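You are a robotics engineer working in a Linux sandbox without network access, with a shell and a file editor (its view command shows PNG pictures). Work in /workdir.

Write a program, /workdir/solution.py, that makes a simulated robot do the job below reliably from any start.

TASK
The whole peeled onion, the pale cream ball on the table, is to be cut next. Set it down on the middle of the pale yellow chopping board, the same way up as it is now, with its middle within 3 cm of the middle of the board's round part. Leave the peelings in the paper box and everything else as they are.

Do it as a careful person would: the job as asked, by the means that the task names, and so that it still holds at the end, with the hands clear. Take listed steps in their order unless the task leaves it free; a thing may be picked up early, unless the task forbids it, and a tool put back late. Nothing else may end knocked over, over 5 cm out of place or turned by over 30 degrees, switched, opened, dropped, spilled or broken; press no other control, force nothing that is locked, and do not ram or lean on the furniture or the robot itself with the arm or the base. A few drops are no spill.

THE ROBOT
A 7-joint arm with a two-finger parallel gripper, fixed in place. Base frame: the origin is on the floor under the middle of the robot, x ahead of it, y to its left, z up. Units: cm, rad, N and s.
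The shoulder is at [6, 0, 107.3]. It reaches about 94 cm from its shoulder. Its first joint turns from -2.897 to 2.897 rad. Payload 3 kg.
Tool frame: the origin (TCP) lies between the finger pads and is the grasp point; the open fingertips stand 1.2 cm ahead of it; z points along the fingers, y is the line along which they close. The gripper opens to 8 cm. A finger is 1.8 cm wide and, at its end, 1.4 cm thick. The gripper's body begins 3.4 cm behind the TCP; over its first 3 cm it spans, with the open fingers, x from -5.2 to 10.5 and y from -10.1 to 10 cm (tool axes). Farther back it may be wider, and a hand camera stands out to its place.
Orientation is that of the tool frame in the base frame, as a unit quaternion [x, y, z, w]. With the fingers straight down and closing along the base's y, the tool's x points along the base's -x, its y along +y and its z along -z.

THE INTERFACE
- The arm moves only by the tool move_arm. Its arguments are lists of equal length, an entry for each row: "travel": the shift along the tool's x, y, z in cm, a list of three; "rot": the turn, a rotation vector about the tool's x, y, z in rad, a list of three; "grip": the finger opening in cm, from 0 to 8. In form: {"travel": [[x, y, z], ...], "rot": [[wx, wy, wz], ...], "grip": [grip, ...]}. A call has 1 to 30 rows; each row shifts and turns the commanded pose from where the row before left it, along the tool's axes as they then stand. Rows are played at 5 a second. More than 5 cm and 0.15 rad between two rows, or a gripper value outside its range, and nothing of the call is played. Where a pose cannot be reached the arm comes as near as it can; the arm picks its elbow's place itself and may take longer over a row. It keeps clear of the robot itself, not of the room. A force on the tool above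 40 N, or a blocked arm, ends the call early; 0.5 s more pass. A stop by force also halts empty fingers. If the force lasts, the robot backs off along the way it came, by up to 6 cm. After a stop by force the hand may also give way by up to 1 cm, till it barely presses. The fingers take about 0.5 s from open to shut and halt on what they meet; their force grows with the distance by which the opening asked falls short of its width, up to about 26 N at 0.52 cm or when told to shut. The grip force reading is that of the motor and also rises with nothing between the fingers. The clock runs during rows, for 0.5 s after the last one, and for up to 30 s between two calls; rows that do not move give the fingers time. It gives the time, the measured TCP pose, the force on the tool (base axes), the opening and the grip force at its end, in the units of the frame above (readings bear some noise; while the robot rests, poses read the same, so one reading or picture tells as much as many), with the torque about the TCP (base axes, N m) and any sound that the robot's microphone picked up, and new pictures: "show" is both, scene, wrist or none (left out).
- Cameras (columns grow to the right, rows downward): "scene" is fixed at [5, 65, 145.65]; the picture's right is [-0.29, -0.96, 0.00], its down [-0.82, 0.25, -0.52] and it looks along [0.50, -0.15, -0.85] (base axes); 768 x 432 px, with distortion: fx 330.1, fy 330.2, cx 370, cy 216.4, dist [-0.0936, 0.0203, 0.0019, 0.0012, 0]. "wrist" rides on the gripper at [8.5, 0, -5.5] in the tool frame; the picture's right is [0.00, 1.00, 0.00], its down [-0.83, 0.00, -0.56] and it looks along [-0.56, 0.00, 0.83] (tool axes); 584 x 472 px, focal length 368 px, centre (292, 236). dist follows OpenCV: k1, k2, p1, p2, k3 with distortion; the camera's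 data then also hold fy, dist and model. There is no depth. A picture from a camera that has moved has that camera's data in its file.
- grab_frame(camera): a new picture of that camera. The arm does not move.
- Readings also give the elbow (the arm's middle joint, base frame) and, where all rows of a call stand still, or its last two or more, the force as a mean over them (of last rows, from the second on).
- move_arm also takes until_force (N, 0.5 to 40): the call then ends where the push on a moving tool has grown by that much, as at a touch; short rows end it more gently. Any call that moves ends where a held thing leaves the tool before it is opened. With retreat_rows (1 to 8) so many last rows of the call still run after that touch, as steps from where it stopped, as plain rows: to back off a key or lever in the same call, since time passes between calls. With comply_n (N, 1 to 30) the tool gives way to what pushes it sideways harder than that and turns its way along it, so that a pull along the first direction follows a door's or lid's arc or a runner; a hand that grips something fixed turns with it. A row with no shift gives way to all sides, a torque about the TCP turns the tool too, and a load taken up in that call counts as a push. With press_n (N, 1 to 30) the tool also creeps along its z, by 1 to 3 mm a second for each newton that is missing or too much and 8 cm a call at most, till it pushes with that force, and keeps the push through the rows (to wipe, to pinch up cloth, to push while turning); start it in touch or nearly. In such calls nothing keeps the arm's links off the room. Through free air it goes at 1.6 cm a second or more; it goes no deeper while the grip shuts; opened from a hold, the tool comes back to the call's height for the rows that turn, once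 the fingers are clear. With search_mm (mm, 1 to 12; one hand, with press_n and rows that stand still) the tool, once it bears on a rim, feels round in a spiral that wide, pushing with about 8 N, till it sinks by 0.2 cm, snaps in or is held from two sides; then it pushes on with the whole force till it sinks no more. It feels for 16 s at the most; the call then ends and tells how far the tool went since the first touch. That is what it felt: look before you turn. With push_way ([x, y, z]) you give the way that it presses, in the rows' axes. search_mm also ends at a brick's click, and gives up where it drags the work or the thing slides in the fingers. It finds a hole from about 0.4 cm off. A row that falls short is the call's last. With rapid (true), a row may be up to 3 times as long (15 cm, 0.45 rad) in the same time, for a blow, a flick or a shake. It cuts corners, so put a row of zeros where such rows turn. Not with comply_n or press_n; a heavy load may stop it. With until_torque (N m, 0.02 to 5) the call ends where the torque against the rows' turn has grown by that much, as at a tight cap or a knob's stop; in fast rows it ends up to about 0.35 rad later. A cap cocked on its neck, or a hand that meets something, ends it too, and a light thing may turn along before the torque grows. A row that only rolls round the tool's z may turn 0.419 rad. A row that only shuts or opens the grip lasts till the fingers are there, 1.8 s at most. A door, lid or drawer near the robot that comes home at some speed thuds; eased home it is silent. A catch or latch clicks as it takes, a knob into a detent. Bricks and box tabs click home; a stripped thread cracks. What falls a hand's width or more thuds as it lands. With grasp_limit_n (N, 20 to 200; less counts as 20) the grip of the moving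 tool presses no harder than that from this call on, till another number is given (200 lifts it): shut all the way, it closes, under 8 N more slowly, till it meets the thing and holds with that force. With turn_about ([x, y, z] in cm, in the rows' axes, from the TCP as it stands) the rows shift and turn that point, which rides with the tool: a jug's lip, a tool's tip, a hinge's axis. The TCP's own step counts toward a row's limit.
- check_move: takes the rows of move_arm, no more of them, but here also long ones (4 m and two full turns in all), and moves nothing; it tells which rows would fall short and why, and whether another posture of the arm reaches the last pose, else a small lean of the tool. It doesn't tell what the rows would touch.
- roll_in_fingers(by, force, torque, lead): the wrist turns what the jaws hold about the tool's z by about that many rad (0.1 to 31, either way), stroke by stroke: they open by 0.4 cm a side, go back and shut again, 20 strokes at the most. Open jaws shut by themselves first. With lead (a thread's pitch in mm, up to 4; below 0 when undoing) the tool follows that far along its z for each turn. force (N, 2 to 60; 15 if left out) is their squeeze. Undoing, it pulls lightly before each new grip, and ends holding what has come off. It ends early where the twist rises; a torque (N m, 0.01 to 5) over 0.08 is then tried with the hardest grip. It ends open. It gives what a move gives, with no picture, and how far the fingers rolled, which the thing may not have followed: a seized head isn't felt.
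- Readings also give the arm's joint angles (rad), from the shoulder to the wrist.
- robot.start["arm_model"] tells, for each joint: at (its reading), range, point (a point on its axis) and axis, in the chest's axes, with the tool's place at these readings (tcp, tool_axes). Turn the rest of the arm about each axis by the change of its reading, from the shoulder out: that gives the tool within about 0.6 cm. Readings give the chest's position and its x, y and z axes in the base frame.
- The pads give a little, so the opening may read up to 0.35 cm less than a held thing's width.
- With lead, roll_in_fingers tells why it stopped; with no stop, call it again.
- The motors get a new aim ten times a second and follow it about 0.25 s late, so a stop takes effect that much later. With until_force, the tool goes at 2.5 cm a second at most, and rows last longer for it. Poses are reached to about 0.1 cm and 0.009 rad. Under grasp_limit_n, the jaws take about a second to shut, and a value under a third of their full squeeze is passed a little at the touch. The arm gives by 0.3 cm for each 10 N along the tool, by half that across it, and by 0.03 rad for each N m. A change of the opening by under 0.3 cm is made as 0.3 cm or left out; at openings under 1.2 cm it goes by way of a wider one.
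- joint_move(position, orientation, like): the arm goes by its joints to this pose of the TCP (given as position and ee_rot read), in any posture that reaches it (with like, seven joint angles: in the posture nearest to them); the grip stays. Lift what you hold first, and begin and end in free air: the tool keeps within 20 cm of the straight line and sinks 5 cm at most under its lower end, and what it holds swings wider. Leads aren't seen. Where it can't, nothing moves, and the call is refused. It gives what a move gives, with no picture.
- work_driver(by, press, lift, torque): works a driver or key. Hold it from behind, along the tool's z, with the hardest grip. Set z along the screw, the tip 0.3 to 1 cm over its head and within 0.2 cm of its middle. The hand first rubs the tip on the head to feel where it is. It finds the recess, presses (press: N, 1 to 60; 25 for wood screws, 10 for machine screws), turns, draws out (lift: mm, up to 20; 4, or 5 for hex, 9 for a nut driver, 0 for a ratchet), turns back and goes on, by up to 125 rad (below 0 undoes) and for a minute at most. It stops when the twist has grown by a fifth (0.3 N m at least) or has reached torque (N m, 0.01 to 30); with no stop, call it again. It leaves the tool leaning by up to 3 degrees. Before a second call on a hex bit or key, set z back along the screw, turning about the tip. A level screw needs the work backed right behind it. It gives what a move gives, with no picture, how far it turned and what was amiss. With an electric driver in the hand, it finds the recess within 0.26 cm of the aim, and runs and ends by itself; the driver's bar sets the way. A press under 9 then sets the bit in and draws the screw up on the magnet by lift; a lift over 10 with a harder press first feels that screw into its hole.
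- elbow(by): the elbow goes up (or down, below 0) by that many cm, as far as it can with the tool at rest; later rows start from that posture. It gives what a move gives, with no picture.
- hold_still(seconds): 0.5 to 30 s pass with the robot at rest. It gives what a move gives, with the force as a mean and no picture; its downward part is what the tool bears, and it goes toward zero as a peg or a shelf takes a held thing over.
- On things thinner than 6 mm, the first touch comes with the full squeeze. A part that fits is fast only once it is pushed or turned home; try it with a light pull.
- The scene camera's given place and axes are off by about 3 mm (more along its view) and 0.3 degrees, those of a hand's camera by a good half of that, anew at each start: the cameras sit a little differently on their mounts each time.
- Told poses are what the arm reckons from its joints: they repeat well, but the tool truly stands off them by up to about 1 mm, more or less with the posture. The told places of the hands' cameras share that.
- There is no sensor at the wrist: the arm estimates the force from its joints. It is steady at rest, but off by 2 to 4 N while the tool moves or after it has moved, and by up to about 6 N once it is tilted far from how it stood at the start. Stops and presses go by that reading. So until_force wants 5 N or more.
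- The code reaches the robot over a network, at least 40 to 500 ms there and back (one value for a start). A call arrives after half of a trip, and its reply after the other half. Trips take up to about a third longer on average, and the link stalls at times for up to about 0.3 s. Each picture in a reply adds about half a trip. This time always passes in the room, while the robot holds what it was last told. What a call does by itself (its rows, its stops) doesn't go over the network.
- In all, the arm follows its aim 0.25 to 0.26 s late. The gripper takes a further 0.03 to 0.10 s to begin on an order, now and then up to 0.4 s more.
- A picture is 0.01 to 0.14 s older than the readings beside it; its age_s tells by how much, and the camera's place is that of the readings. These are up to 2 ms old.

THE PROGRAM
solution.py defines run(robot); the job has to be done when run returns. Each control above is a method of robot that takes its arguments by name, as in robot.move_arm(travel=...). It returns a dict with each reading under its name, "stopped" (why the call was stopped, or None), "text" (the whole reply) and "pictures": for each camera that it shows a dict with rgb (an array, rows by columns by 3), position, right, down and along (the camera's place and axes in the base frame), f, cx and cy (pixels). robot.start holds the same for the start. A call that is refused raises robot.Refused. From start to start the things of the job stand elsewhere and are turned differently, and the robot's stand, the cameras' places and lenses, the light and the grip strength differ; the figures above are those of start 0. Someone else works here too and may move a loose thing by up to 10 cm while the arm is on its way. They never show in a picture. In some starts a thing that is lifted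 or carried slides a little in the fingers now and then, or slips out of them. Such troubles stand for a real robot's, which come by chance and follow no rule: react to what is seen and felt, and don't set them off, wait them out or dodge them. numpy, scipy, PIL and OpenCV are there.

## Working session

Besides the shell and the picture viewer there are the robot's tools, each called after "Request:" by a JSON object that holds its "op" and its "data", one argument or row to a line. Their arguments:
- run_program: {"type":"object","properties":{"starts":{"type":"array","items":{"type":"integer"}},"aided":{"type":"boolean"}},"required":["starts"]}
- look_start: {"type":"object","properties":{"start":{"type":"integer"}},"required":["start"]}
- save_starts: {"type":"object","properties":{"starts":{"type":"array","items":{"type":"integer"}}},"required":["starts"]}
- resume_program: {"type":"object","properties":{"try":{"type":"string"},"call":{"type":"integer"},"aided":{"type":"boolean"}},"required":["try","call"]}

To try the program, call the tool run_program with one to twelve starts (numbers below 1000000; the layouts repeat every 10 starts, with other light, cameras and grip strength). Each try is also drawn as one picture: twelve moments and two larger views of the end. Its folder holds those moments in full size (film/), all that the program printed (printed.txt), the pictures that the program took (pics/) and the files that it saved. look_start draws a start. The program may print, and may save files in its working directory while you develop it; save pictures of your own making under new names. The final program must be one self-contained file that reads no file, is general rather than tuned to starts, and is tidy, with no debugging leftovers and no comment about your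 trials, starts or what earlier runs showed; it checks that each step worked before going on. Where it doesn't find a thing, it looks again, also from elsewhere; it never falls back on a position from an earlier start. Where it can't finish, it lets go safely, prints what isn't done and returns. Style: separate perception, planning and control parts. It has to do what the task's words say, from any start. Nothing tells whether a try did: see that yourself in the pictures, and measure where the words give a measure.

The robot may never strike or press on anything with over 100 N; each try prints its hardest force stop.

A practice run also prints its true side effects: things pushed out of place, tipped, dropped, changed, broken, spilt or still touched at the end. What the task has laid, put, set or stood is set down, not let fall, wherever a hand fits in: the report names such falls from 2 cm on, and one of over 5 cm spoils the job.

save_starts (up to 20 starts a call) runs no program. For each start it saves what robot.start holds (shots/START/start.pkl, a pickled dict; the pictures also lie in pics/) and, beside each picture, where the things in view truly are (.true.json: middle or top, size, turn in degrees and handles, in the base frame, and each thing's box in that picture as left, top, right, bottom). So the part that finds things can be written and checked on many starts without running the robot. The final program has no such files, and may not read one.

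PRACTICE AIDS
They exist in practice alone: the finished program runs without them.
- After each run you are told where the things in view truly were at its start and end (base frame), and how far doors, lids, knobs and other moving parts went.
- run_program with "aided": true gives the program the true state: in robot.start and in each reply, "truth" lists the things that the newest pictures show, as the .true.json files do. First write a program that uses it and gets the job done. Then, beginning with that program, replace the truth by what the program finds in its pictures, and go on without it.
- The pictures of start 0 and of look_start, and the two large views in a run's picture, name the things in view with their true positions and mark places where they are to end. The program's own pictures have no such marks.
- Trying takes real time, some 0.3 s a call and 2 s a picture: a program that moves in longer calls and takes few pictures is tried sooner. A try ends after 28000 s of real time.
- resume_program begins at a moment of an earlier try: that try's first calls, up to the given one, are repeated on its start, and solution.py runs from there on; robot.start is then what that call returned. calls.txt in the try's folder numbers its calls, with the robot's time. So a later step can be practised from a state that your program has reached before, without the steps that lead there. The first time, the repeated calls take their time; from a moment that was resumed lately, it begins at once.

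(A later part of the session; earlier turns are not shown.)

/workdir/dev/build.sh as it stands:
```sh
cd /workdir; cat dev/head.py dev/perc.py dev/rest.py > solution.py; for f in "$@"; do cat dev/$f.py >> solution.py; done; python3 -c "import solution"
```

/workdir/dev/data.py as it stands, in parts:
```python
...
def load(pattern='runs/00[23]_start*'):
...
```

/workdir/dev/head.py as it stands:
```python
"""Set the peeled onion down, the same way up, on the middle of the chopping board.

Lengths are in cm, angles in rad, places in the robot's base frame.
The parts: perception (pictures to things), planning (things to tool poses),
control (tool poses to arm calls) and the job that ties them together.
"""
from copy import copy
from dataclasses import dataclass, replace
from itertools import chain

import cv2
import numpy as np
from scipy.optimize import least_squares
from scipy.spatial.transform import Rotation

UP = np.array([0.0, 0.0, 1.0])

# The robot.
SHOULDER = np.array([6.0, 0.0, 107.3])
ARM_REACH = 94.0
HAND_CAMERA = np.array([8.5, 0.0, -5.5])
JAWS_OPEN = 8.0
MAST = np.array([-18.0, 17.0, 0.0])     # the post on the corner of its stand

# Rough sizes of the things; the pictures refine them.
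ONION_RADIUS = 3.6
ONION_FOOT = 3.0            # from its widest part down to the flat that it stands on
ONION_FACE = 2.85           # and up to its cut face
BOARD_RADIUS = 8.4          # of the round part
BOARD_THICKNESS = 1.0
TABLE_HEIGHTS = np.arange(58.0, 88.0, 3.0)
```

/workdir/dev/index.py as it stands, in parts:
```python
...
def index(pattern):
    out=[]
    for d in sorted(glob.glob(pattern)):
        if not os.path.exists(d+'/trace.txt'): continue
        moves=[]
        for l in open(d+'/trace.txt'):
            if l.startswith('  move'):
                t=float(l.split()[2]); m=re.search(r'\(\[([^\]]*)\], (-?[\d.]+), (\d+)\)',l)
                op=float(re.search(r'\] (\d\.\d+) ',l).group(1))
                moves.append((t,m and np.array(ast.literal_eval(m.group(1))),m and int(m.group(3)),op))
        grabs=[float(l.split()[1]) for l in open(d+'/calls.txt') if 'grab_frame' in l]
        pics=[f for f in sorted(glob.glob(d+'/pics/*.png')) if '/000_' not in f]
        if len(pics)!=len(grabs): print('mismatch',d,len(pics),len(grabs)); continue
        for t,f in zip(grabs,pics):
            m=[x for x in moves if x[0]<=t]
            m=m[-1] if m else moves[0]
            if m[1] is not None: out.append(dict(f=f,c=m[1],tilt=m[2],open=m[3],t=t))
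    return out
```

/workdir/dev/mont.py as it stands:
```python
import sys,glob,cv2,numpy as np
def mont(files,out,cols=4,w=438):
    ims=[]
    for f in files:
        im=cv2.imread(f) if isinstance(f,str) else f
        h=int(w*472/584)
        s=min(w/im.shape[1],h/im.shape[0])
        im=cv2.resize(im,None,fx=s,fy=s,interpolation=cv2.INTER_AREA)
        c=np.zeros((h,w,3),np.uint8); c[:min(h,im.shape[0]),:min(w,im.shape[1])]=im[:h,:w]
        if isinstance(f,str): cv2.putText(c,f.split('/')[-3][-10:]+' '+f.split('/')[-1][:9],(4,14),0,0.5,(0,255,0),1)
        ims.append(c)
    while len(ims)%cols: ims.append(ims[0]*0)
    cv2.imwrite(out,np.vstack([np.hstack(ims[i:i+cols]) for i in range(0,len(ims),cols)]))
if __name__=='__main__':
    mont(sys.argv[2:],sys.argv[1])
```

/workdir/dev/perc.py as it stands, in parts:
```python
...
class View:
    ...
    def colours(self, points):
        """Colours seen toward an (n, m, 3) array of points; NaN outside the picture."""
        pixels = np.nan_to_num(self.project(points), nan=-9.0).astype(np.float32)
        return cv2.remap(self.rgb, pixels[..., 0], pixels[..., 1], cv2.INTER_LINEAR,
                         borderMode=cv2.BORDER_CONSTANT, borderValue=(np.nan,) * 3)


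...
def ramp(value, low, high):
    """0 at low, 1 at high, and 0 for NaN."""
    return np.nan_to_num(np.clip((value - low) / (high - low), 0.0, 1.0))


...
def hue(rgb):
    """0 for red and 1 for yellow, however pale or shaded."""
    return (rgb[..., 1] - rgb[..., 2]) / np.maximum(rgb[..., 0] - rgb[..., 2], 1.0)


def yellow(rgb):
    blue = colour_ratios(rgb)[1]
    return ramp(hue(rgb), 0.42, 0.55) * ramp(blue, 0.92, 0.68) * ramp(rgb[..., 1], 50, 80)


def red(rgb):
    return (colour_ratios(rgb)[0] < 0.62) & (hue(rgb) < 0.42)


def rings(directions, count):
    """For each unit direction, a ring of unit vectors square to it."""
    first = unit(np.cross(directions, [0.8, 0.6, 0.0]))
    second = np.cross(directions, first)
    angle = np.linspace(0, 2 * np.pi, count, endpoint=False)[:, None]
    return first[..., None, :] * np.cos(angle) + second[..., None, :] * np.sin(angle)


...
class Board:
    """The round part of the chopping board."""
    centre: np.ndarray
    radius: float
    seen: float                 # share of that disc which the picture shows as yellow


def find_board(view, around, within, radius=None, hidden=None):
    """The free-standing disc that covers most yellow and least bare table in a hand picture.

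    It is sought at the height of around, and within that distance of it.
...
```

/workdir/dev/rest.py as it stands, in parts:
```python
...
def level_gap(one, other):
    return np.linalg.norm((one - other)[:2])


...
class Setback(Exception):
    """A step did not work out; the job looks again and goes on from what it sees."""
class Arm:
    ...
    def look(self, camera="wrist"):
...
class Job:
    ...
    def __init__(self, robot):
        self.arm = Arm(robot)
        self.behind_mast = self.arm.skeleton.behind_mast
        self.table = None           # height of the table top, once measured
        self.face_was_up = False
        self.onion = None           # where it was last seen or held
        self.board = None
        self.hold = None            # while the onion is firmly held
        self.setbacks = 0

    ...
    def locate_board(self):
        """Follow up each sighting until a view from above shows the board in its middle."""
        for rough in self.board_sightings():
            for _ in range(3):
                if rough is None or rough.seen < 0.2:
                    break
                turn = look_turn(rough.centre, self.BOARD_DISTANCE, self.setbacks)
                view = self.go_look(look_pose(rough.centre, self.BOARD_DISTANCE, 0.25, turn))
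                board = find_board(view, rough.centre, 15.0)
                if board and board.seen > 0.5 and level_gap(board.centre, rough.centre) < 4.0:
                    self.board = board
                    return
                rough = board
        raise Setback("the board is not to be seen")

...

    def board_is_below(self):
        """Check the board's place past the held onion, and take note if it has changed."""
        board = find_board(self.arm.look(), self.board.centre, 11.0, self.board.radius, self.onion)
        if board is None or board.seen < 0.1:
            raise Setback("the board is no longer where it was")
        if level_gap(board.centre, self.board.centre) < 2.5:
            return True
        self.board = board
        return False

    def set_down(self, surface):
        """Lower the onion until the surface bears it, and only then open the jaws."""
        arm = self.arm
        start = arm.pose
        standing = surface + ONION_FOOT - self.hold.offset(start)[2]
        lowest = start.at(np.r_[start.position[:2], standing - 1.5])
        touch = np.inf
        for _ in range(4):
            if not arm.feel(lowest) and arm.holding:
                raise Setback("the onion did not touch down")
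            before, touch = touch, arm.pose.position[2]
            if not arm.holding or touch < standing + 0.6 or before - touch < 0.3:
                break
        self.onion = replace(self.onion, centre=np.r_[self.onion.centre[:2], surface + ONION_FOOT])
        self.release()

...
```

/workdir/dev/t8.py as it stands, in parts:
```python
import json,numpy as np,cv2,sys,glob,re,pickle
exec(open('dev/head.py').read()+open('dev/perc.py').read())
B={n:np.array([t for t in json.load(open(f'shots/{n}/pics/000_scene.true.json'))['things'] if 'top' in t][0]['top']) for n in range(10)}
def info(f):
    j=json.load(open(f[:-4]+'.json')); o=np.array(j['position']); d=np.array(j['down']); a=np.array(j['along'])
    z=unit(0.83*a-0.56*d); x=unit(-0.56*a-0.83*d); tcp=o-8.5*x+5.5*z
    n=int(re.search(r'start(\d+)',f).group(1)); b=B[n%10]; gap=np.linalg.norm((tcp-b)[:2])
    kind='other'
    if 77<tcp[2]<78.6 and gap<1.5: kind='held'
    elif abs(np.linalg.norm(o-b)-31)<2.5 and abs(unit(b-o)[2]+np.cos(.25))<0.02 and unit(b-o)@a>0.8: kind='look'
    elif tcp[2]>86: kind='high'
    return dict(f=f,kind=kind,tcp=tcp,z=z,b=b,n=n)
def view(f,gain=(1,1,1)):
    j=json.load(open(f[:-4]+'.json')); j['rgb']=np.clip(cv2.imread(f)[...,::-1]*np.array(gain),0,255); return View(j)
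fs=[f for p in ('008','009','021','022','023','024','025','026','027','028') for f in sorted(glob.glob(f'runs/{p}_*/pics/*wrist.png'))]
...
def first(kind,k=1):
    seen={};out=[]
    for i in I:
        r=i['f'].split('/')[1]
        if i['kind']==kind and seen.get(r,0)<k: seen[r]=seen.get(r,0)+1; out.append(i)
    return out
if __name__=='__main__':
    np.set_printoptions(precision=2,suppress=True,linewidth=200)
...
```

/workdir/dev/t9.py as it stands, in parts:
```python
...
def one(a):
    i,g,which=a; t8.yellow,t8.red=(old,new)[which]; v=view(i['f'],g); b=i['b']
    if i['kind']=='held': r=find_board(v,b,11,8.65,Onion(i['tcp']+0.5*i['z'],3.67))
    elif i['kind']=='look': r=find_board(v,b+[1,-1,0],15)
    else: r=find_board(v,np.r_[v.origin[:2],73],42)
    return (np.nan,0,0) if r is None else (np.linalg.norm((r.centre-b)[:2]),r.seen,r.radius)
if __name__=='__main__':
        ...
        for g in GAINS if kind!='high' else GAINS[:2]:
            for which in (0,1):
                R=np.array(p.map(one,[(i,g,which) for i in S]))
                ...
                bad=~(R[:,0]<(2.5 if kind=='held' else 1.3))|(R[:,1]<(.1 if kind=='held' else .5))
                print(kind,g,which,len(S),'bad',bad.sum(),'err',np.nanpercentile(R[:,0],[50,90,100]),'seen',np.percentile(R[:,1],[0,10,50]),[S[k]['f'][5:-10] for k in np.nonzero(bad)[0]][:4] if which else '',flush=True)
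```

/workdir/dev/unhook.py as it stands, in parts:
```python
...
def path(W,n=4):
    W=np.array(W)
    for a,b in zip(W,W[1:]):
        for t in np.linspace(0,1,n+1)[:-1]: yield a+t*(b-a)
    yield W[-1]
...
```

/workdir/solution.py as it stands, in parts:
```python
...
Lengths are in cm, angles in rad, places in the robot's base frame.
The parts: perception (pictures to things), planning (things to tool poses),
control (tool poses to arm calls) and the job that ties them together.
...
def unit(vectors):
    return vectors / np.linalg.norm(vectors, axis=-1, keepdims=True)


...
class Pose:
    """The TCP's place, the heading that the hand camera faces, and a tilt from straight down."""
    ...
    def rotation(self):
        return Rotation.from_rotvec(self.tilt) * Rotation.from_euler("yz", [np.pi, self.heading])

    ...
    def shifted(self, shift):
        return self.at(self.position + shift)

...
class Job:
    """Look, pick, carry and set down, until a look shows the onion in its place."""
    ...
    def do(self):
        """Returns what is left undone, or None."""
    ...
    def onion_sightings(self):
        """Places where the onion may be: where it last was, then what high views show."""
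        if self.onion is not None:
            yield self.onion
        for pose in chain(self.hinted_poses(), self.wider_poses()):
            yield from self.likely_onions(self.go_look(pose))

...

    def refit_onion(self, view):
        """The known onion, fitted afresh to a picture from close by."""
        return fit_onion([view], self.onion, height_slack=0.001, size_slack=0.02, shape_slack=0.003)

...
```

View /workdir/dev/tmp.png

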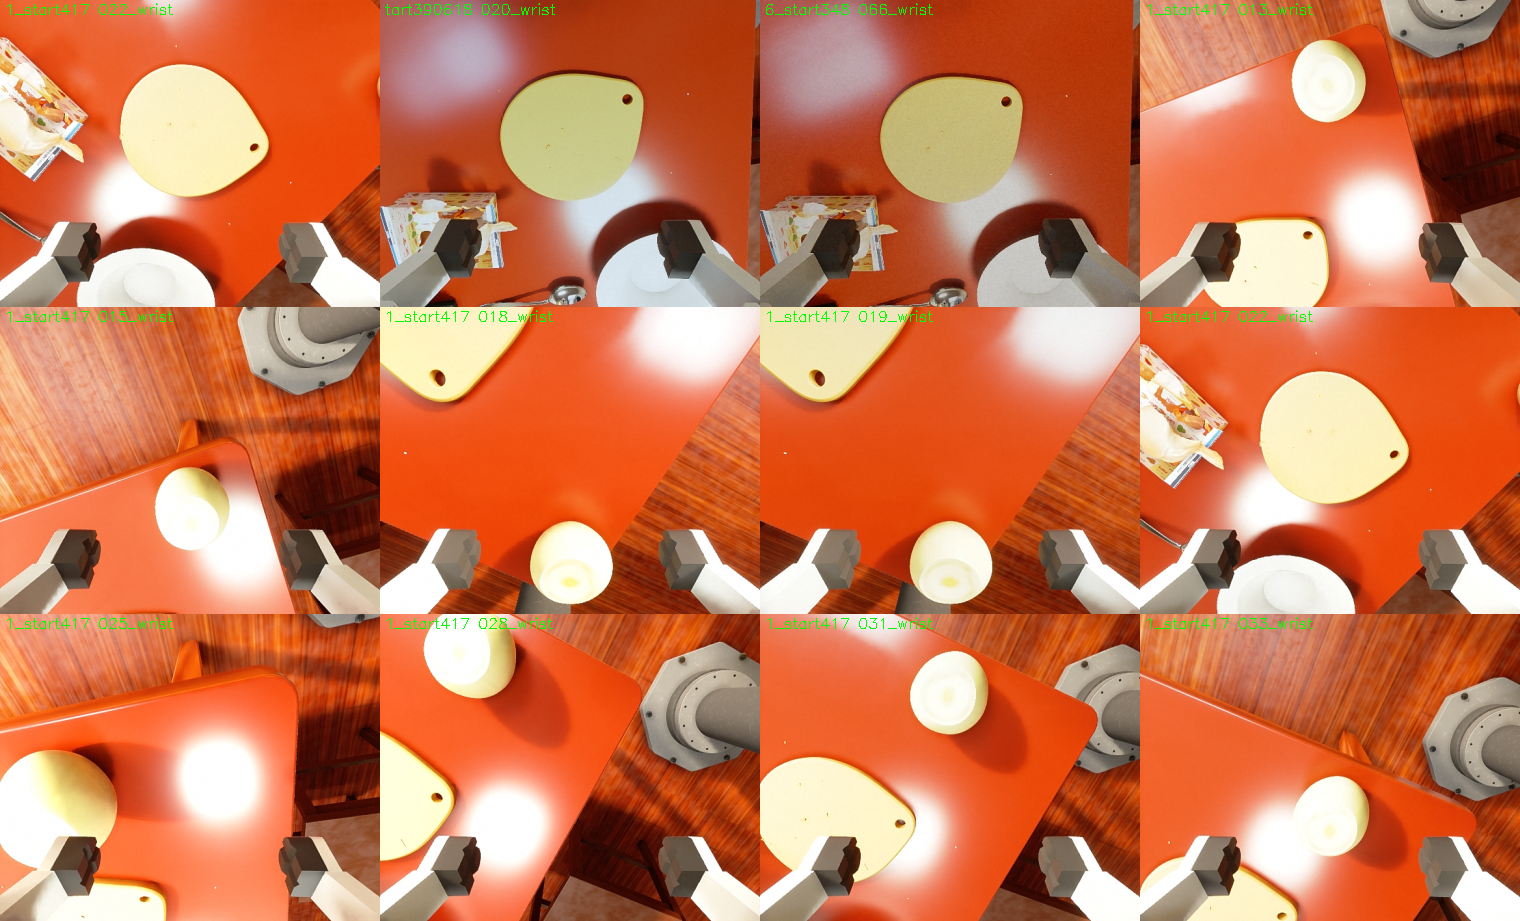

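```bash
cd /workdir; python3 - <<'E'
s=open('dev/perc.py').read()
s=s.replace("ramp(hue(rgb), 0.42, 0.55) * ramp(blue, 0.92, 0.68)","ramp(hue(rgb), 0.42, 0.55) * ramp(blue, 0.96, 0.76)")
s=s.replace('''    seen: float                 # share of that disc which the picture shows as yellow
''','''    seen: float                 # share of that disc which the picture shows as yellow

    @property
    def is_plausible(self):
        return self.seen > 0.3 and abs(self.radius - BOARD_RADIUS) < 1.1
''')
open('dev/perc.py','w').write(s)
s=open('dev/rest.py').read()
s=s.replace("if board and board.seen > 0.5 and level_gap(board.centre, rough.centre) < 4.0:","if board and board.is_plausible and level_gap(board.centre, rough.centre) < 4.0:")
s=s.replace('''        self.board = None
''','''        self.board = None
        self.board_missed_at = None
''')
old=s[s.index('    def board_is_below(self):'):s.index('    def set_down(')]
new='''    def board_is_below(self):
        """Check the board's place past the held onion, and take note if it has changed.

        Where it was missed before and a clear view has shown it since, that view counts.
        """
        board = find_board(self.arm.look(), self.board.centre, 11.0, self.board.radius, self.onion)
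        if board and board.seen > 0.1 and level_gap(board.centre, self.board.centre) < 2.5:
            return True
        missed_before = self.board_missed_at
        self.board_missed_at = self.board.centre
        if missed_before is not None and level_gap(missed_before, self.board.centre) < 1.0:
            return True
        if board is None or board.seen <= 0.1:
            raise Setback("the board is no longer where it was")
        self.board = board
        return False

'''
s=s.replace(old,new)
open('dev/rest.py','w').write(s)
E
sed -i 's/return (np.nan,0,0) if r is None/return (np.nan,0,0) if r is None or (i["kind"]=="look" and not r.is_plausible)/; s/(.1 if kind==.held. else .5)/(.1 if kind=="held" else .3)/; s/for which in (0,1)/for which in (1,)/' dev/t9.py
sed -i "s/'seen',np.percentile(R\[:,1\],\[0,10,50\])/'seen',np.percentile(R[:,1],[0,10,50]),'r',np.percentile(R[:,2],[0,2,50,100])/" dev/t9.py
time python3 dev/t9.py held look high
```

```text
held (1, 1, 1) 1 77 bad 0 err [0.69 1.09 1.78] seen [0.28 0.47 0.5 ] r [8.65 8.65 8.65 8.65] []
held (1.12, 1, 0.88) 1 77 bad 0 err [0.59 1.03 1.78] seen [0.37 0.47 0.5 ] r [8.65 8.65 8.65 8.65] []
held (0.88, 1, 1.12) 1 77 bad 0 err [0.71 1.13 1.78] seen [0.16 0.45 0.49] r [8.65 8.65 8.65 8.65] []
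held (0.7, 0.7, 0.7) 1 77 bad 0 err [0.69 1.09 1.78] seen [0.28 0.46 0.5 ] r [8.65 8.65 8.65 8.65] []
held (1.3, 1.3, 1.3) 1 77 bad 0 err [0.69 1.09 1.78] seen [0.1  0.42 0.48] r [8.65 8.65 8.65 8.65] []
look (1, 1, 1) 1 78 bad 0 err [0.54 0.71 0.92] seen [0.8  0.98 0.98] r [8.65 8.65 8.65 8.65] []
look (1.12, 1, 0.88) 1 78 bad 0 err [0.44 0.73 0.92] seen [0.96 0.98 0.99] r [8.4  8.65 8.65 8.65] []
look (0.88, 1, 1.12) 1 78 bad 0 err [0.44 0.71 0.92] seen [0.35 0.97 0.98] r [8.4  8.65 8.65 8.9 ] []
look (0.7, 0.7, 0.7) 1 78 bad 0 err [0.54 0.71 0.92] seen [0.8  0.98 0.98] r [8.65 8.65 8.65 8.65] []
look (1.3, 1.3, 1.3) 1 78 bad 1 err [0.44 0.71 0.92] seen [0.   0.97 0.98] r [0.   8.65 8.65 8.9 ] ['021_start417/pics/022']
high (1, 1, 1) 1 95 true 58 false [('026_start300/pics/025', [136.75, 0.21, 6.9]), ('026_start300/pics/040', [133.87, 0.45, 9.9]), ('026_start348/pics/026', [94.11, 0.25, 6.9]), ('026_start348/pics/034', [155.0, 0.25, 9.4]), ('026_start348/pics/041', [134.98, 0.25, 9.9]), ('026_start348/pics/056', [11.16, 0.21, 7.65]), ('026_start354/pics/023', [140.22, 0.25, 6.9]), ('026_start354/pics/030', [159.7, 0.27, 9.9]), ('026_start354/pics/038', [137.56, 0.52, 9.9]), ('022_start603/pics/000', [71.67, 0.36, 7.4]), ('025_start319/pics/000', [67.3, 0.48, 7.15]), ('026_start354/pics/002', [11.12, 0.56, 7.15]), ('028_start623946/pics/000', [86.17, 0.36, 6.9])]
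high (1.12, 1, 0.88) 1 95 true 55 false [('026_start300/pics/040', [131.99, 0.36, 9.15]), ('026_start343/pics/022', [17.86, 0.38, 8.65]), ('026_start343/pics/037', [164.54, 0.21, 7.65]), ('026_start343/pics/044', [135.91, 0.25, 9.15]), ('026_start348/pics/018', [9.59, 0.48, 9.9]), ('026_start348/pics/026', [93.27, 0.39, 7.65]), ('026_start348/pics/034', [155.24, 0.43, 9.9]), ('026_start348/pics/041', [131.34, 0.51, 9.9]), ('026_start354/pics/007', [27.79, 0.43, 9.9]), ('026_start354/pics/015', [48.23, 0.43, 7.65]), ('026_start354/pics/023', [99.78, 0.39, 7.65]), ('026_start354/pics/030', [159.95, 0.4, 9.9]), ('026_start354/pics/038', [132.31, 0.45, 9.15]), ('026_start354/pics/046', [66.27, 0.29, 7.4]), ('008_start190/pics/000', [19.72, 0.37, 8.4]), ('009_start5343/pics/000', [61.01, 0.27, 8.4]), ('025_start319/pics/000', [67.95, 0.22, 8.15]), ('026_start354/pics/002', [11.12, 0.7, 7.15]), ('028_start623946/pics/000', [85.52, 0.44, 6.9])]
real	0m49.974s
user	1m32.204s
sys	0m3.946s
```

```bash
cd /workdir; sh dev/build.sh; cat > dev/t10.py <<'E'
import sys; sys.path.insert(0,'dev')
from t8 import *
np.set_printoptions(precision=2,suppress=True,linewidth=200)
S=[]
for i in I:
    j=json.load(open(i['f'][:-4]+'.json')); p=i['b']+[-22.8,9.2,0]
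    if i['tcp'][2]>86 and unit(p-j['position'])@j['along']>0.86: S.append(i)
print(len(S)); S=S[::max(1,len(S)//70)]
for g in ((1,1,1),(1.12,1,.88),(1.0,1.0,.82),(.85,.85,.7)):
    R=[find_board(view(i['f'],g),i['b']+[-22.8,9.2,0],8) for i in S]
    print(g,len(S),'found',sum(r is not None and r.seen>.2 for r in R),'plausible',[(i['f'][5:-10],round(float(r.seen),2),round(r.radius,2)) for i,r in zip(S,R) if r and r.is_plausible])
E
python3 dev/t10.py
cat > dev/replay.py <<'E'
"""Replay recorded tries offline, with a colour cast put on the pictures."""
import sys,glob,json,re,cv2,numpy as np,io,contextlib,pickle
sys.path.insert(0,'.')
import solution as S
from scipy.spatial.transform import Rotation
from multiprocessing import Pool
def pic(f,g):
    p=json.load(open(f[:-4]+'.json')); p['rgb']=np.clip(cv2.imread(f)[...,::-1]*np.array(g),0,255); return p
class Lost(Exception): pass
class FakeArm(S.Arm):
    def __init__(self,d,g):
        self.g=g; self.grip=8.0; self.side_errors=[]; self.k=0
        self.fs=[f for f in sorted(glob.glob(d+'/pics/*.png')) if '/000_' not in f]
        self.J=[json.load(open(f[:-4]+'.json')) for f in self.fs]
        self._pose=S.Pose(np.array([40,40,100.]),1.5,np.zeros(3)); self.skeleton=self; self.behind_mast=False; self.robot=self; self.exact=False
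    pose=property(lambda s:s._pose)
    opening=property(lambda s:8.0 if s.grip==8 else 7.0)
    def move(self,goal,speed=0,tolerance=0): self._pose=goal
    def feel(self,goal,force=6.0):
        self._pose=goal if self.grip==8 else goal.shifted(1.5*S.UP); return self.grip<8
    def set_grip(self,o): self.grip=float(o)
    def grab_frame(self,camera):
        eye=self._pose.position+self._pose.rotation.apply(S.HAND_CAMERA); al=self._pose.rotation.apply([-.56,0,.83])
        for k in range(self.k,min(self.k+7,len(self.fs))):
            j=self.J[k]
            if camera in self.fs[k] and (camera=='scene' or self.k<=1 and k==1 or np.linalg.norm(eye-j['position'])<4 and al@j['along']>0.97):
                self.k=k+1; self.last=self.fs[k]
                if camera=='wrist':
                    self._pose=self._pose.shifted(np.array(j['position'])-eye) if k>1 else self._pose
                return {'pictures':{camera:pic(self.fs[k],self.g)}}
        raise Lost(f'no picture after {self.fs[self.k-1][-13:-10]}')
def one(a):
    d,g=a; log=[]; arm=FakeArm(d,g); keep=S.Arm; S.Arm=lambda r:arm; job=S.Job(None); S.Arm=keep
    def wrap(name,show):
        f=getattr(job,name)
        def h(*a): r=f(*a); log.append((name,arm.last[-13:-10],show(r))); return r
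        setattr(job,name,h)
    so=lambda o:None if o is None else dict(c=o.centre,sup=o.support,tilt=o.tilt,face=o.face is not None,w=2*o.radius*(1-np.hypot(*o.oval)),ax=o.long_axis)
    wrap('size_up',so); wrap('refit_onion',so); wrap('likely_onions',lambda r:[so(o) for o in r]); wrap('board_is_below',lambda r:r)
    sl,fo=S.slide_in_hand,S.find_onions
    def slide(*a): r=sl(*a); log.append(('slide',arm.last[-13:-10],r)); return r
    def fon(v,h,s):
        r=fo(v,h,s)
        if s==2.0: log.append(('top',arm.last[-13:-10],so(r[0]) if r else None))
        return r
    S.slide_in_hand,S.find_onions=slide,fon
    out=io.StringIO()
    try:
        with contextlib.redirect_stdout(out): end=job.do() or 'done'
    except Lost as e: end=str(e)
    S.slide_in_hand,S.find_onions=sl,fo
    return d,g,end,out.getvalue(),log
if __name__=='__main__':
    ds=[d for d in sorted(glob.glob('runs/02[78]_*')) if 'slipped' not in open(d+'/printed.txt').read()]
    G=eval(sys.argv[1]); R=[]
    with Pool(2) as p:
        for r in p.imap(one,[(d,g) for g in G for d in ds]):
            R.append(r); print(r[0][5:],r[1],r[2],'|',r[3].replace('\n',' ')[:150],flush=True)
    pickle.dump(R,open(sys.argv[2],'wb'))
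E
export OMP_NUM_THREADS=1 OPENBLAS_NUM_THREADS=1; time python3 dev/replay.py "[(1,1,1)]" dev/r0.pkl
```

```text
180
(1, 1, 1) 90 found 0 plausible []
(1.12, 1, 0.88) 90 found 83 plausible [('009_start10898/pics/055', 0.48, np.float64(9.15)), ('021_start417/pics/068', 0.44, np.float64(8.65)), ('022_start336/pics/126', 0.39, np.float64(9.15)), ('022_start345/pics/042', 0.49, np.float64(8.15)), ('022_start477/pics/066', 0.35, np.float64(8.9)), ('022_start493/pics/057', 0.35, np.float64(8.4)), ('023_start323/pics/050', 0.32, np.float64(9.15)), ('024_start533/pics/227', 0.5, np.float64(8.15)), ('025_start323/pics/048', 0.31, np.float64(8.4)), ('027_start220471/pics/108', 0.56, np.float64(8.65)), ('027_start64814/pics/071', 0.33, np.float64(8.9)), ('028_start523941/pics/043', 0.39, np.float64(8.4)), ('028_start745163/pics/066', 0.38, np.float64(7.9))]
(1.0, 1.0, 0.82) 90 found 86 plausible [('024_start533/pics/227', 0.76, np.float64(8.15)), ('028_start523941/pics/043', 0.6, np.float64(8.9))]
(0.85, 0.85, 0.7) 90 found 87 plausible [('021_start417/pics/068', 0.62, np.float64(9.15)), ('024_start533/pics/227', 0.75, np.float64(8.15)), ('027_start220471/pics/108', 0.75, np.float64(9.15)), ('028_start523941/pics/043', 0.59, np.float64(8.9))]
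027_start108258 (1, 1, 1) done | The onion stands 0.2 cm from the board's middle. 
027_start119369 (1, 1, 1) done | Setback: the onion is no longer where it was. The onion stands 0.7 cm from the board's middle. 
027_start20470 (1, 1, 1) done | The onion stands 0.4 cm from the board's middle. 
027_start31581 (1, 1, 1) done | The onion stands 0.1 cm from the board's middle. 
027_start331583 (1, 1, 1) done | Setback: the onion is no longer where it was. The onion stands 0.0 cm from the board's middle. 
027_start53703 (1, 1, 1) done | Setback: the onion is no longer where it was. The onion stands 0.2 cm from the board's middle. 
027_start75925 (1, 1, 1) done | Setback: the onion is no longer where it was. The onion stands 0.3 cm from the board's middle. 
027_start86036 (1, 1, 1) done | The onion stands 0.1 cm from the board's middle. 
027_start97147 (1, 1, 1) done | The onion stands 0.3 cm from the board's middle. 
028_start178496 (1, 1, 1) done | The onion stands 0.8 cm from the board's middle. 
028_start289507 (1, 1, 1) done | The onion stands 0.1 cm from the board's middle. 
028_start390618 (1, 1, 1) done | Setback: the onion is no longer where it was. The onion stands 0.4 cm from the board's middle. 
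028_start401729 (1, 1, 1) done | The onion stands 0.5 cm from the board's middle. 
028_start412870 (1, 1, 1) done | The onion stands 0.3 cm from the board's middle. 
028_start512835 (1, 1, 1) done | The onion stands 0.3 cm from the board's middle. 
028_start523941 (1, 1, 1) done | The onion stands 0.7 cm from the board's middle. 
028_start745163 (1, 1, 1) done | Setback: the onion is no longer where it was. The onion stands 0.1 cm from the board's middle. 
028_start856274 (1, 1, 1) done | The onion stands 0.5 cm from the board's middle. 
028_start967385 (1, 1, 1) no picture after 041 | 
real	0m51.234s
user	1m35.983s
sys	0m1.749s
```

```bash
cd /workdir; cat > dev/t10.py <<'E'
import sys; sys.path.insert(0,'dev')
from t8 import *
np.set_printoptions(precision=2,suppress=True,linewidth=200)
S=[]
for i in I:
    j=json.load(open(i['f'][:-4]+'.json')); p=i['b']+[-22.8,9.2,0]
    if i['tcp'][2]>86 and unit(p-j['position'])@j['along']>0.86: S.append(i)
def rim(v,r):
    ring=rings(UP,72); return red(v.colours(r.centre+(r.radius+np.array([.6,.9,1.2]))[:,None,None]*ring)).mean()
L=first('look',3)
for g in ((1,1,1),(1.12,1,.88),(1.0,1.0,.82),(.85,.85,.7),(.88,1,1.12),(1.3,1.3,1.3)):
    P=[];T=[]
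    for i in S:
        v=view(i['f'],g); r=find_board(v,i['b']+[-22.8,9.2,0],8)
        if r and r.is_plausible: P.append((rim(v,r),r.seen))
    for i in L:
        v=view(i['f'],g); r=find_board(v,i['b'],15)
        if r and r.is_plausible: T.append((rim(v,r),r.seen))
    print(g,'plate',len(P),'of',len(S),np.percentile(P,[50,90,100],axis=0).T.tolist() if P else '','\n    board',len(T),'of',len(L),np.percentile(T,[0,2,10,50],axis=0).T.round(2).tolist(),flush=True)
E
python3 dev/t10.py
```

```text
(1, 1, 1) plate 0 of 180  
    board 233 of 233 [[0.6, 0.63, 0.64, 0.68], [0.7, 0.81, 0.83, 0.97]]
(1.12, 1, 0.88) plate 31 of 180 [[0.35648148148148145, 0.38425925925925924, 0.4074074074074074], [0.37001147866249084, 0.4899424612522125, 0.559944212436676]] 
    board 233 of 233 [[0.62, 0.64, 0.66, 0.69], [0.9, 0.91, 0.93, 0.98]]
(1.0, 1.0, 0.82) plate 3 of 180 [[0.37037037037037035, 0.37777777777777777, 0.37962962962962965], [0.7540168762207031, 0.7612465381622314, 0.7630539536476135]] 
    board 233 of 233 [[0.6, 0.63, 0.64, 0.67], [0.95, 0.96, 0.97, 0.99]]
(0.85, 0.85, 0.7) plate 5 of 180 [[0.35648148148148145, 0.37592592592592594, 0.37962962962962965], [0.7417762875556946, 0.7500097751617432, 0.7513303756713867]] 
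    board 233 of 233 [[0.6, 0.63, 0.64, 0.67], [0.95, 0.96, 0.97, 0.99]]
(0.88, 1, 1.12) plate 0 of 180  
    board 233 of 233 [[0.54, 0.59, 0.62, 0.65], [0.35, 0.77, 0.79, 0.92]]
(1.3, 1.3, 1.3) plate 0 of 180  
    board 230 of 233 [[0.55, 0.6, 0.62, 0.66], [0.69, 0.76, 0.79, 0.91]]
```

```bash
cd /workdir; export OMP_NUM_THREADS=1 OPENBLAS_NUM_THREADS=1; time python3 dev/replay.py "[(1.12,1,.88),(.88,1,1.12),(.7,.7,.7),(1.25,1.25,1.25),(1,.9,1),(.92,1,.88)]" dev/r1.pkl | grep -v "done | \(Setback: the onion is no longer where it was. \)\?The onion stands 0.. cm from the board's middle. $"
```

```text
027_start86036 (1.12, 1, 0.88) no picture after 010 | 
028_start390618 (1.12, 1, 0.88) no picture after 010 | 
028_start523941 (1.12, 1, 0.88) no picture after 010 | 
028_start967385 (1.12, 1, 0.88) no picture after 013 | 
027_start331583 (0.88, 1, 1.12) no picture after 018 | Setback: the onion is no longer where it was. 
027_start86036 (0.88, 1, 1.12) no picture after 009 | 
028_start178496 (0.88, 1, 1.12) no picture after 012 | 
028_start390618 (0.88, 1, 1.12) no picture after 015 | 
028_start523941 (0.88, 1, 1.12) no picture after 009 | 
028_start745163 (0.88, 1, 1.12) no picture after 009 | 
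028_start967385 (0.88, 1, 1.12) no picture after 009 | 
027_start75925 (0.7, 0.7, 0.7) no picture after 027 | Setback: the onion is no longer where it was. 
028_start967385 (0.7, 0.7, 0.7) no picture after 041 | 
027_start119369 (1.25, 1.25, 1.25) no picture after 026 | Setback: the onion is no longer where it was. 
027_start331583 (1.25, 1.25, 1.25) no picture after 018 | Setback: the onion is no longer where it was. 
027_start53703 (1.25, 1.25, 1.25) no picture after 022 | Setback: the onion is no longer where it was. 
027_start75925 (1.25, 1.25, 1.25) no picture after 027 | Setback: the onion is no longer where it was. 
027_start86036 (1.25, 1.25, 1.25) no picture after 009 | 
028_start178496 (1.25, 1.25, 1.25) no picture after 009 | 
028_start390618 (1.25, 1.25, 1.25) no picture after 009 | 
028_start523941 (1.25, 1.25, 1.25) no picture after 009 | 
028_start856274 (1.25, 1.25, 1.25) no picture after 012 | 
028_start967385 (1.25, 1.25, 1.25) no picture after 041 | 
027_start75925 (1, 0.9, 1) no picture after 012 | 
027_start86036 (1, 0.9, 1) no picture after 012 | 
028_start178496 (1, 0.9, 1) no picture after 012 | 
028_start289507 (1, 0.9, 1) no picture after 012 | 
028_start401729 (1, 0.9, 1) no picture after 012 | 
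028_start856274 (1, 0.9, 1) no picture after 012 | 
028_start967385 (1, 0.9, 1) no picture after 041 | 
027_start108258 (0.92, 1, 0.88) no picture after 010 | 
027_start20470 (0.92, 1, 0.88) no picture after 010 | 
027_start75925 (0.92, 1, 0.88) no picture after 010 | 
027_start86036 (0.92, 1, 0.88) no picture after 010 | 
027_start97147 (0.92, 1, 0.88) no picture after 010 | 
028_start178496 (0.92, 1, 0.88) no picture after 010 | 
028_start390618 (0.92, 1, 0.88) no picture after 010 | 
028_start401729 (0.92, 1, 0.88) no picture after 010 | 
028_start512835 (0.92, 1, 0.88) no picture after 010 | 
028_start856274 (0.92, 1, 0.88) no picture after 010 | 
028_start967385 (0.92, 1, 0.88) no picture after 041 | 
real	4m37.691s
user	8m54.441s
sys	0m8.763s
```

```bash
cd /workdir; cat > dev/rsum.py <<'E'
import pickle,numpy as np,sys
np.set_printoptions(precision=2,suppress=True,linewidth=200)
R0={r[0]:r for r in pickle.load(open('dev/r0.pkl','rb'))}
R=list(R0.values())+pickle.load(open(sys.argv[1],'rb'))
def sh(x):
    if isinstance(x,dict): return 's%.2f%s'%(x['sup'],' face t%.2f'%x['tilt'] if x['face'] else '')
    if isinstance(x,list): return [sh(a) for a in x]
    return x if not isinstance(x,float) else round(x,2)
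for r in R:
    if r[2]!='done' and 'after 041' not in r[2]: print(r[0][9:],r[1],r[2][-3:],[(a[:4],b,sh(c)) for a,b,c in r[4]][-3:])
for g in dict.fromkeys(r[1] for r in R):
    L=[e for r in R if r[1]==g for e in r[4]]
    top=[e[2]['sup'] for e in L if e[0]=='top' and e[2]]; rf=[e[2]['sup'] for e in L if e[0]=='refit_onion']; sl=[e[2] for e in L if e[0]=='slide']
    su=[e[2] for e in L if e[0]=='size_up']
    print(g,'top',np.percentile(top,[0,10,50]),'refit',np.sort(rf)[4:12],'slide none',sum(s is None for s in sl),'of',len(sl),np.percentile([s for s in sl if s is not None],[0,50,95,100]),'size_up none',sum(s is None for s in su),'tilt max %.2f'%max(s['tilt'] for s in su if s))
E
python3 dev/rsum.py dev/r1.pkl
```

```text
start86036 (1.12, 1, 0.88) 010 [('like', '004', ['s1.00']), ('top', '006', 's1.00'), ('size', '009', 's1.00 face t0.06')]
start390618 (1.12, 1, 0.88) 010 [('like', '004', ['s1.00']), ('top', '006', 's1.00'), ('size', '009', 's1.00 face t0.08')]
start523941 (1.12, 1, 0.88) 010 [('like', '004', ['s1.00', 's0.77']), ('top', '006', 's1.00'), ('size', '009', 's1.00 face t0.09')]
start967385 (1.12, 1, 0.88) 013 [('like', '004', ['s1.00']), ('top', '006', 's1.00'), ('size', '012', 's1.00 face t0.06')]
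start331583 (0.88, 1, 1.12) 018 [('size', '009', 's1.00 face t0.08'), ('refi', '015', 's0.12'), ('top', '018', 's0.78')]
start86036 (0.88, 1, 1.12) 009 [('like', '001', ['s1.00']), ('like', '004', ['s1.00', 's0.71']), ('top', '006', 's1.00')]
start178496 (0.88, 1, 1.12) 012 [('like', '004', ['s1.00', 's0.72']), ('top', '006', 's1.00'), ('size', '009', 's1.00 face t0.05')]
start390618 (0.88, 1, 1.12) 015 [('like', '004', ['s1.00']), ('top', '006', 's1.00'), ('size', '009', 's1.00 face t0.08')]
start523941 (0.88, 1, 1.12) 009 [('like', '001', ['s0.86']), ('like', '004', ['s1.00']), ('top', '006', 's1.00')]
start745163 (0.88, 1, 1.12) 009 [('like', '004', ['s0.97']), ('top', '006', 's1.00'), ('size', '009', 's1.00 face t0.11')]
start967385 (0.88, 1, 1.12) 009 [('like', '004', ['s1.00']), ('top', '006', 's1.00'), ('size', '009', 's1.00 face t0.07')]
start75925 (0.7, 0.7, 0.7) 027 [('refi', '018', 's0.00'), ('top', '022', 's1.00'), ('top', '024', 's1.00')]
start119369 (1.25, 1.25, 1.25) 026 [('refi', '017', 's0.22'), ('top', '021', 's0.72'), ('top', '024', 's1.00')]
start331583 (1.25, 1.25, 1.25) 018 [('size', '009', 's1.00 face t0.08'), ('refi', '015', 's0.18'), ('top', '018', 's0.72')]
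start53703 (1.25, 1.25, 1.25) 022 [('size', '012', 's1.00 face t0.10'), ('refi', '018', 's0.08'), ('top', '022', 's0.75')]
start75925 (1.25, 1.25, 1.25) 027 [('refi', '018', 's0.00'), ('top', '022', 's1.00'), ('top', '024', 's1.00')]
start86036 (1.25, 1.25, 1.25) 009 [('like', '001', ['s1.00']), ('like', '004', ['s1.00']), ('top', '006', 's1.00')]
start178496 (1.25, 1.25, 1.25) 009 [('like', '001', ['s1.00']), ('like', '004', ['s1.00', 's0.74']), ('top', '006', 's1.00')]
start390618 (1.25, 1.25, 1.25) 009 [('like', '001', ['s1.00']), ('like', '004', ['s1.00']), ('top', '006', 's1.00')]
start523941 (1.25, 1.25, 1.25) 009 [('like', '001', []), ('like', '004', ['s1.00', 's0.77']), ('top', '006', 's1.00')]
start856274 (1.25, 1.25, 1.25) 012 [('like', '004', ['s1.00']), ('top', '006', 's1.00'), ('size', '009', 's1.00 face t0.06')]
start75925 (1, 0.9, 1) 012 [('like', '004', ['s1.00']), ('top', '006', 's1.00'), ('size', '009', 's1.00 face t0.07')]
start86036 (1, 0.9, 1) 012 [('like', '004', ['s1.00']), ('top', '006', 's1.00'), ('size', '009', 's1.00 face t0.06')]
start178496 (1, 0.9, 1) 012 [('like', '004', ['s1.00', 's0.72']), ('top', '006', 's1.00'), ('size', '009', 's1.00 face t0.02')]
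start289507 (1, 0.9, 1) 012 [('like', '004', ['s1.00']), ('top', '006', 's1.00'), ('size', '009', 's1.00 face t0.04')]
start401729 (1, 0.9, 1) 012 [('like', '004', ['s1.00', 's0.76']), ('top', '006', 's1.00'), ('size', '009', 's1.00 face t0.05')]
start856274 (1, 0.9, 1) 012 [('like', '004', ['s1.00']), ('top', '006', 's1.00'), ('size', '009', 's1.00 face t0.09')]
start108258 (0.92, 1, 0.88) 010 [('like', '004', ['s1.00']), ('top', '006', 's1.00'), ('size', '009', 's1.00 face t0.06')]
start20470 (0.92, 1, 0.88) 010 [('like', '004', ['s1.00']), ('top', '006', 's1.00'), ('size', '009', 's1.00 face t0.05')]
start75925 (0.92, 1, 0.88) 010 [('like', '004', ['s1.00']), ('top', '006', 's1.00'), ('size', '009', 's1.00 face t0.07')]
start86036 (0.92, 1, 0.88) 010 [('like', '004', ['s1.00']), ('top', '006', 's1.00'), ('size', '009', 's1.00 face t0.06')]
start97147 (0.92, 1, 0.88) 010 [('like', '004', ['s1.00']), ('top', '006', 's1.00'), ('size', '009', 's1.00 face t0.06')]
start178496 (0.92, 1, 0.88) 010 [('like', '004', ['s1.00', 's0.71']), ('top', '006', 's1.00'), ('size', '009', 's1.00 face t0.02')]
start390618 (0.92, 1, 0.88) 010 [('like', '004', ['s1.00']), ('top', '006', 's1.00'), ('size', '009', 's1.00 face t0.08')]
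start401729 (0.92, 1, 0.88) 010 [('like', '004', ['s1.00']), ('top', '006', 's1.00'), ('size', '009', 's1.00 face t0.05')]
start512835 (0.92, 1, 0.88) 010 [('like', '004', ['s1.00']), ('top', '006', 's1.00'), ('size', '009', 's1.00 face t0.04')]
start856274 (0.92, 1, 0.88) 010 [('like', '004', ['s1.00']), ('top', '006', 's1.00'), ('size', '009', 's1.00 face t0.09')]
(1, 1, 1) top [0.56 0.97 1.  ] refit [0.17 0.19 0.69 0.73 0.75 0.75 0.75 0.76] slide none 0 of 111 [-0.15 -0.05  0.05  0.4 ] size_up none 0 tilt max 0.12
(1.12, 1, 0.88) top [0.52 0.97 1.  ] refit [0.19 0.74 0.75 0.77 0.78 0.79 0.81 0.82] slide none 0 of 89 [-0.15 -0.05  0.05  0.05] size_up none 0 tilt max 0.12
(0.88, 1, 1.12) top [0.56 0.97 1.  ] refit [0.74 0.76 0.82 0.82 0.82 0.82 0.83 0.85] slide none 0 of 71 [-0.15 -0.05  0.05  0.05] size_up none 0 tilt max 0.13
(0.7, 0.7, 0.7) top [0.52 0.98 1.  ] refit [0.15 0.19 0.68 0.71 0.73 0.74 0.74 0.75] slide none 0 of 106 [-0.15 -0.    0.1   0.48] size_up none 0 tilt max 0.12
(1.25, 1.25, 1.25) top [0.56 0.84 1.  ] refit [0.22 0.68 0.69 0.71 0.71 0.72 0.74 0.79] slide none 0 of 60 [-0.15 -0.03  0.05  0.07] size_up none 0 tilt max 0.14
(1, 0.9, 1) top [0.54 0.97 1.  ] refit [0.19 0.71 0.73 0.74 0.75 0.75 0.76 0.76] slide none 0 of 76 [-0.15 -0.05  0.05  0.4 ] size_up none 0 tilt max 0.12
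(0.92, 1, 0.88) top [0.53 0.88 1.  ] refit [0.74 0.75 0.75 0.75 0.76 0.79 0.81 0.83] slide none 0 of 54 [-0.15 -0.05  0.05  0.05] size_up none 0 tilt max 0.12
```

```bash
cd /workdir; python3 - <<'E'
s=open('dev/replay.py').read()
s=s.replace("    S.slide_in_hand,S.find_onions=slide,fon\n","""    fb=S.find_board
    def fbo(*a):
        r=fb(*a); log.append(('board',arm.last[-13:-10],r and '%s r%.2f seen%.2f'%(r.centre.round(1),r.radius,r.seen))); return r
    S.slide_in_hand,S.find_onions,S.find_board=slide,fon,fbo
""").replace("S.slide_in_hand,S.find_onions=sl,fo","S.slide_in_hand,S.find_onions,S.find_board=sl,fo,fb")
open('dev/replay.py','w').write(s)
E
cat > dev/t11.py <<'E'
import sys; sys.path.insert(0,'dev')
from replay import *
for s,g in [(86036,(1.12,1,.88)),(390618,(1.12,1,.88)),(523941,(1.12,1,.88)),(967385,(1.12,1,.88)),(178496,(.88,1,1.12)),(745163,(.88,1,1.12)),(75925,(1,.9,1)),(289507,(1,.9,1)),(108258,(.92,1,.88)),(20470,(.92,1,.88))]:
    d=glob.glob(f'runs/02[78]_start{s}')[0]
    for gg in ((1,1,1),g):
        r=one((d,gg)); print(s,gg,r[2],[e[1:] for e in r[4] if e[0]=='board'][:3])
E
OMP_NUM_THREADS=1 python3 dev/t11.py
python3 - <<'E'
import sys,glob; sys.path.insert(0,'dev')
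from mont import mont
mont([glob.glob(f'runs/02[78]_start{s}/pics/{k}_wrist.png')[0] for s,k in [(86036,'010'),(390618,'010'),(523941,'010'),(967385,'013'),(178496,'010'),(108258,'010'),(20470,'010'),(289507,'010')]],'dev/tmp.png',4,380)
E
```

```text
86036 (1, 1, 1) done [('010', '[19.1 69.7 72.8] r6.90 seen0.22'), ('015', '[20.2 73.2 72.8] r8.65 seen0.99'), ('042', '[20.2 72.8 72.8] r8.65 seen0.49')]
86036 (1.12, 1, 0.88) no picture after 010 [('010', '[23.1 69.4 72.8] r6.90 seen0.31')]
390618 (1, 1, 1) done [('010', '[19.7 63.  72.8] r6.90 seen0.26'), ('020', '[20.  66.1 72.8] r8.65 seen0.97'), ('034', '[20.1 66.1 72.8] r8.65 seen0.98')]
390618 (1.12, 1, 0.88) no picture after 010 [('010', '[18.2 54.3 72.8] r6.90 seen0.41')]
523941 (1, 1, 1) done [('010', '[16.8 69.7 72.7] r9.15 seen0.29'), ('012', '[16.6 69.8 72.7] r8.65 seen0.99'), ('037', '[16.9 69.8 72.7] r8.65 seen0.50')]
523941 (1.12, 1, 0.88) no picture after 010 [('010', '[14.3 66.7 72.7] r6.90 seen0.34')]
967385 (1, 1, 1) no picture after 041 [('013', '[15.8 66.9 72.8] r6.90 seen0.48'), ('016', '[16.9 69.5 72.8] r8.65 seen0.99'), ('041', '[16.9 69.6 72.8] r8.65 seen0.50')]
967385 (1.12, 1, 0.88) no picture after 013 [('013', '[16.1 67.4 72.8] r7.15 seen0.44')]
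178496 (1, 1, 1) done [('010', '[19.1 69.3 73.3] r6.90 seen0.17'), ('012', '[20.4 72.4 73.3] r8.65 seen0.45'), ('015', '[20.5 73.2 73.3] r8.65 seen0.99')]
178496 (0.88, 1, 1.12) no picture after 012 [('010', None), ('012', '[19.7 70.1 73.3] r7.15 seen0.14')]
745163 (1, 1, 1) done [('013', '[12.5 70.9 72.5] r7.15 seen0.71'), ('016', '[13.3 73.  72.5] r8.90 seen0.97'), ('033', '[13.3 73.  72.5] r8.90 seen0.97')]
745163 (0.88, 1, 1.12) no picture after 009 []
75925 (1, 1, 1) done [('010', '[16.5 66.8 73. ] r6.90 seen0.14'), ('012', '[16.5 69.3 73. ] r8.65 seen0.93'), ('015', '[16.6 69.6 73. ] r8.65 seen0.99')]
75925 (1, 0.9, 1) no picture after 012 [('010', None), ('012', None)]
289507 (1, 1, 1) done [('010', None), ('012', '[20.5 72.9 72.9] r8.65 seen0.90'), ('015', '[20.3 73.2 72.9] r8.65 seen0.99')]
289507 (1, 0.9, 1) no picture after 012 [('010', None), ('012', None)]
108258 (1, 1, 1) done [('010', '[19.8 62.9 72.6] r6.90 seen0.37'), ('012', '[20.3 66.  72.6] r8.65 seen0.99'), ('037', '[20.4 65.8 72.6] r8.65 seen0.50')]
108258 (0.92, 1, 0.88) no picture after 010 [('010', '[18.5 53.9 72.6] r7.15 seen0.48')]
20470 (1, 1, 1) done [('010', '[24.6 68.8 73. ] r7.90 seen0.41'), ('012', '[23.6 69.6 73. ] r8.65 seen0.98'), ('037', '[23.7 69.7 73. ] r8.65 seen0.52')]
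20470 (0.92, 1, 0.88) no picture after 010 [('010', '[23.3 63.6 73. ] r8.15 seen0.55')]
```

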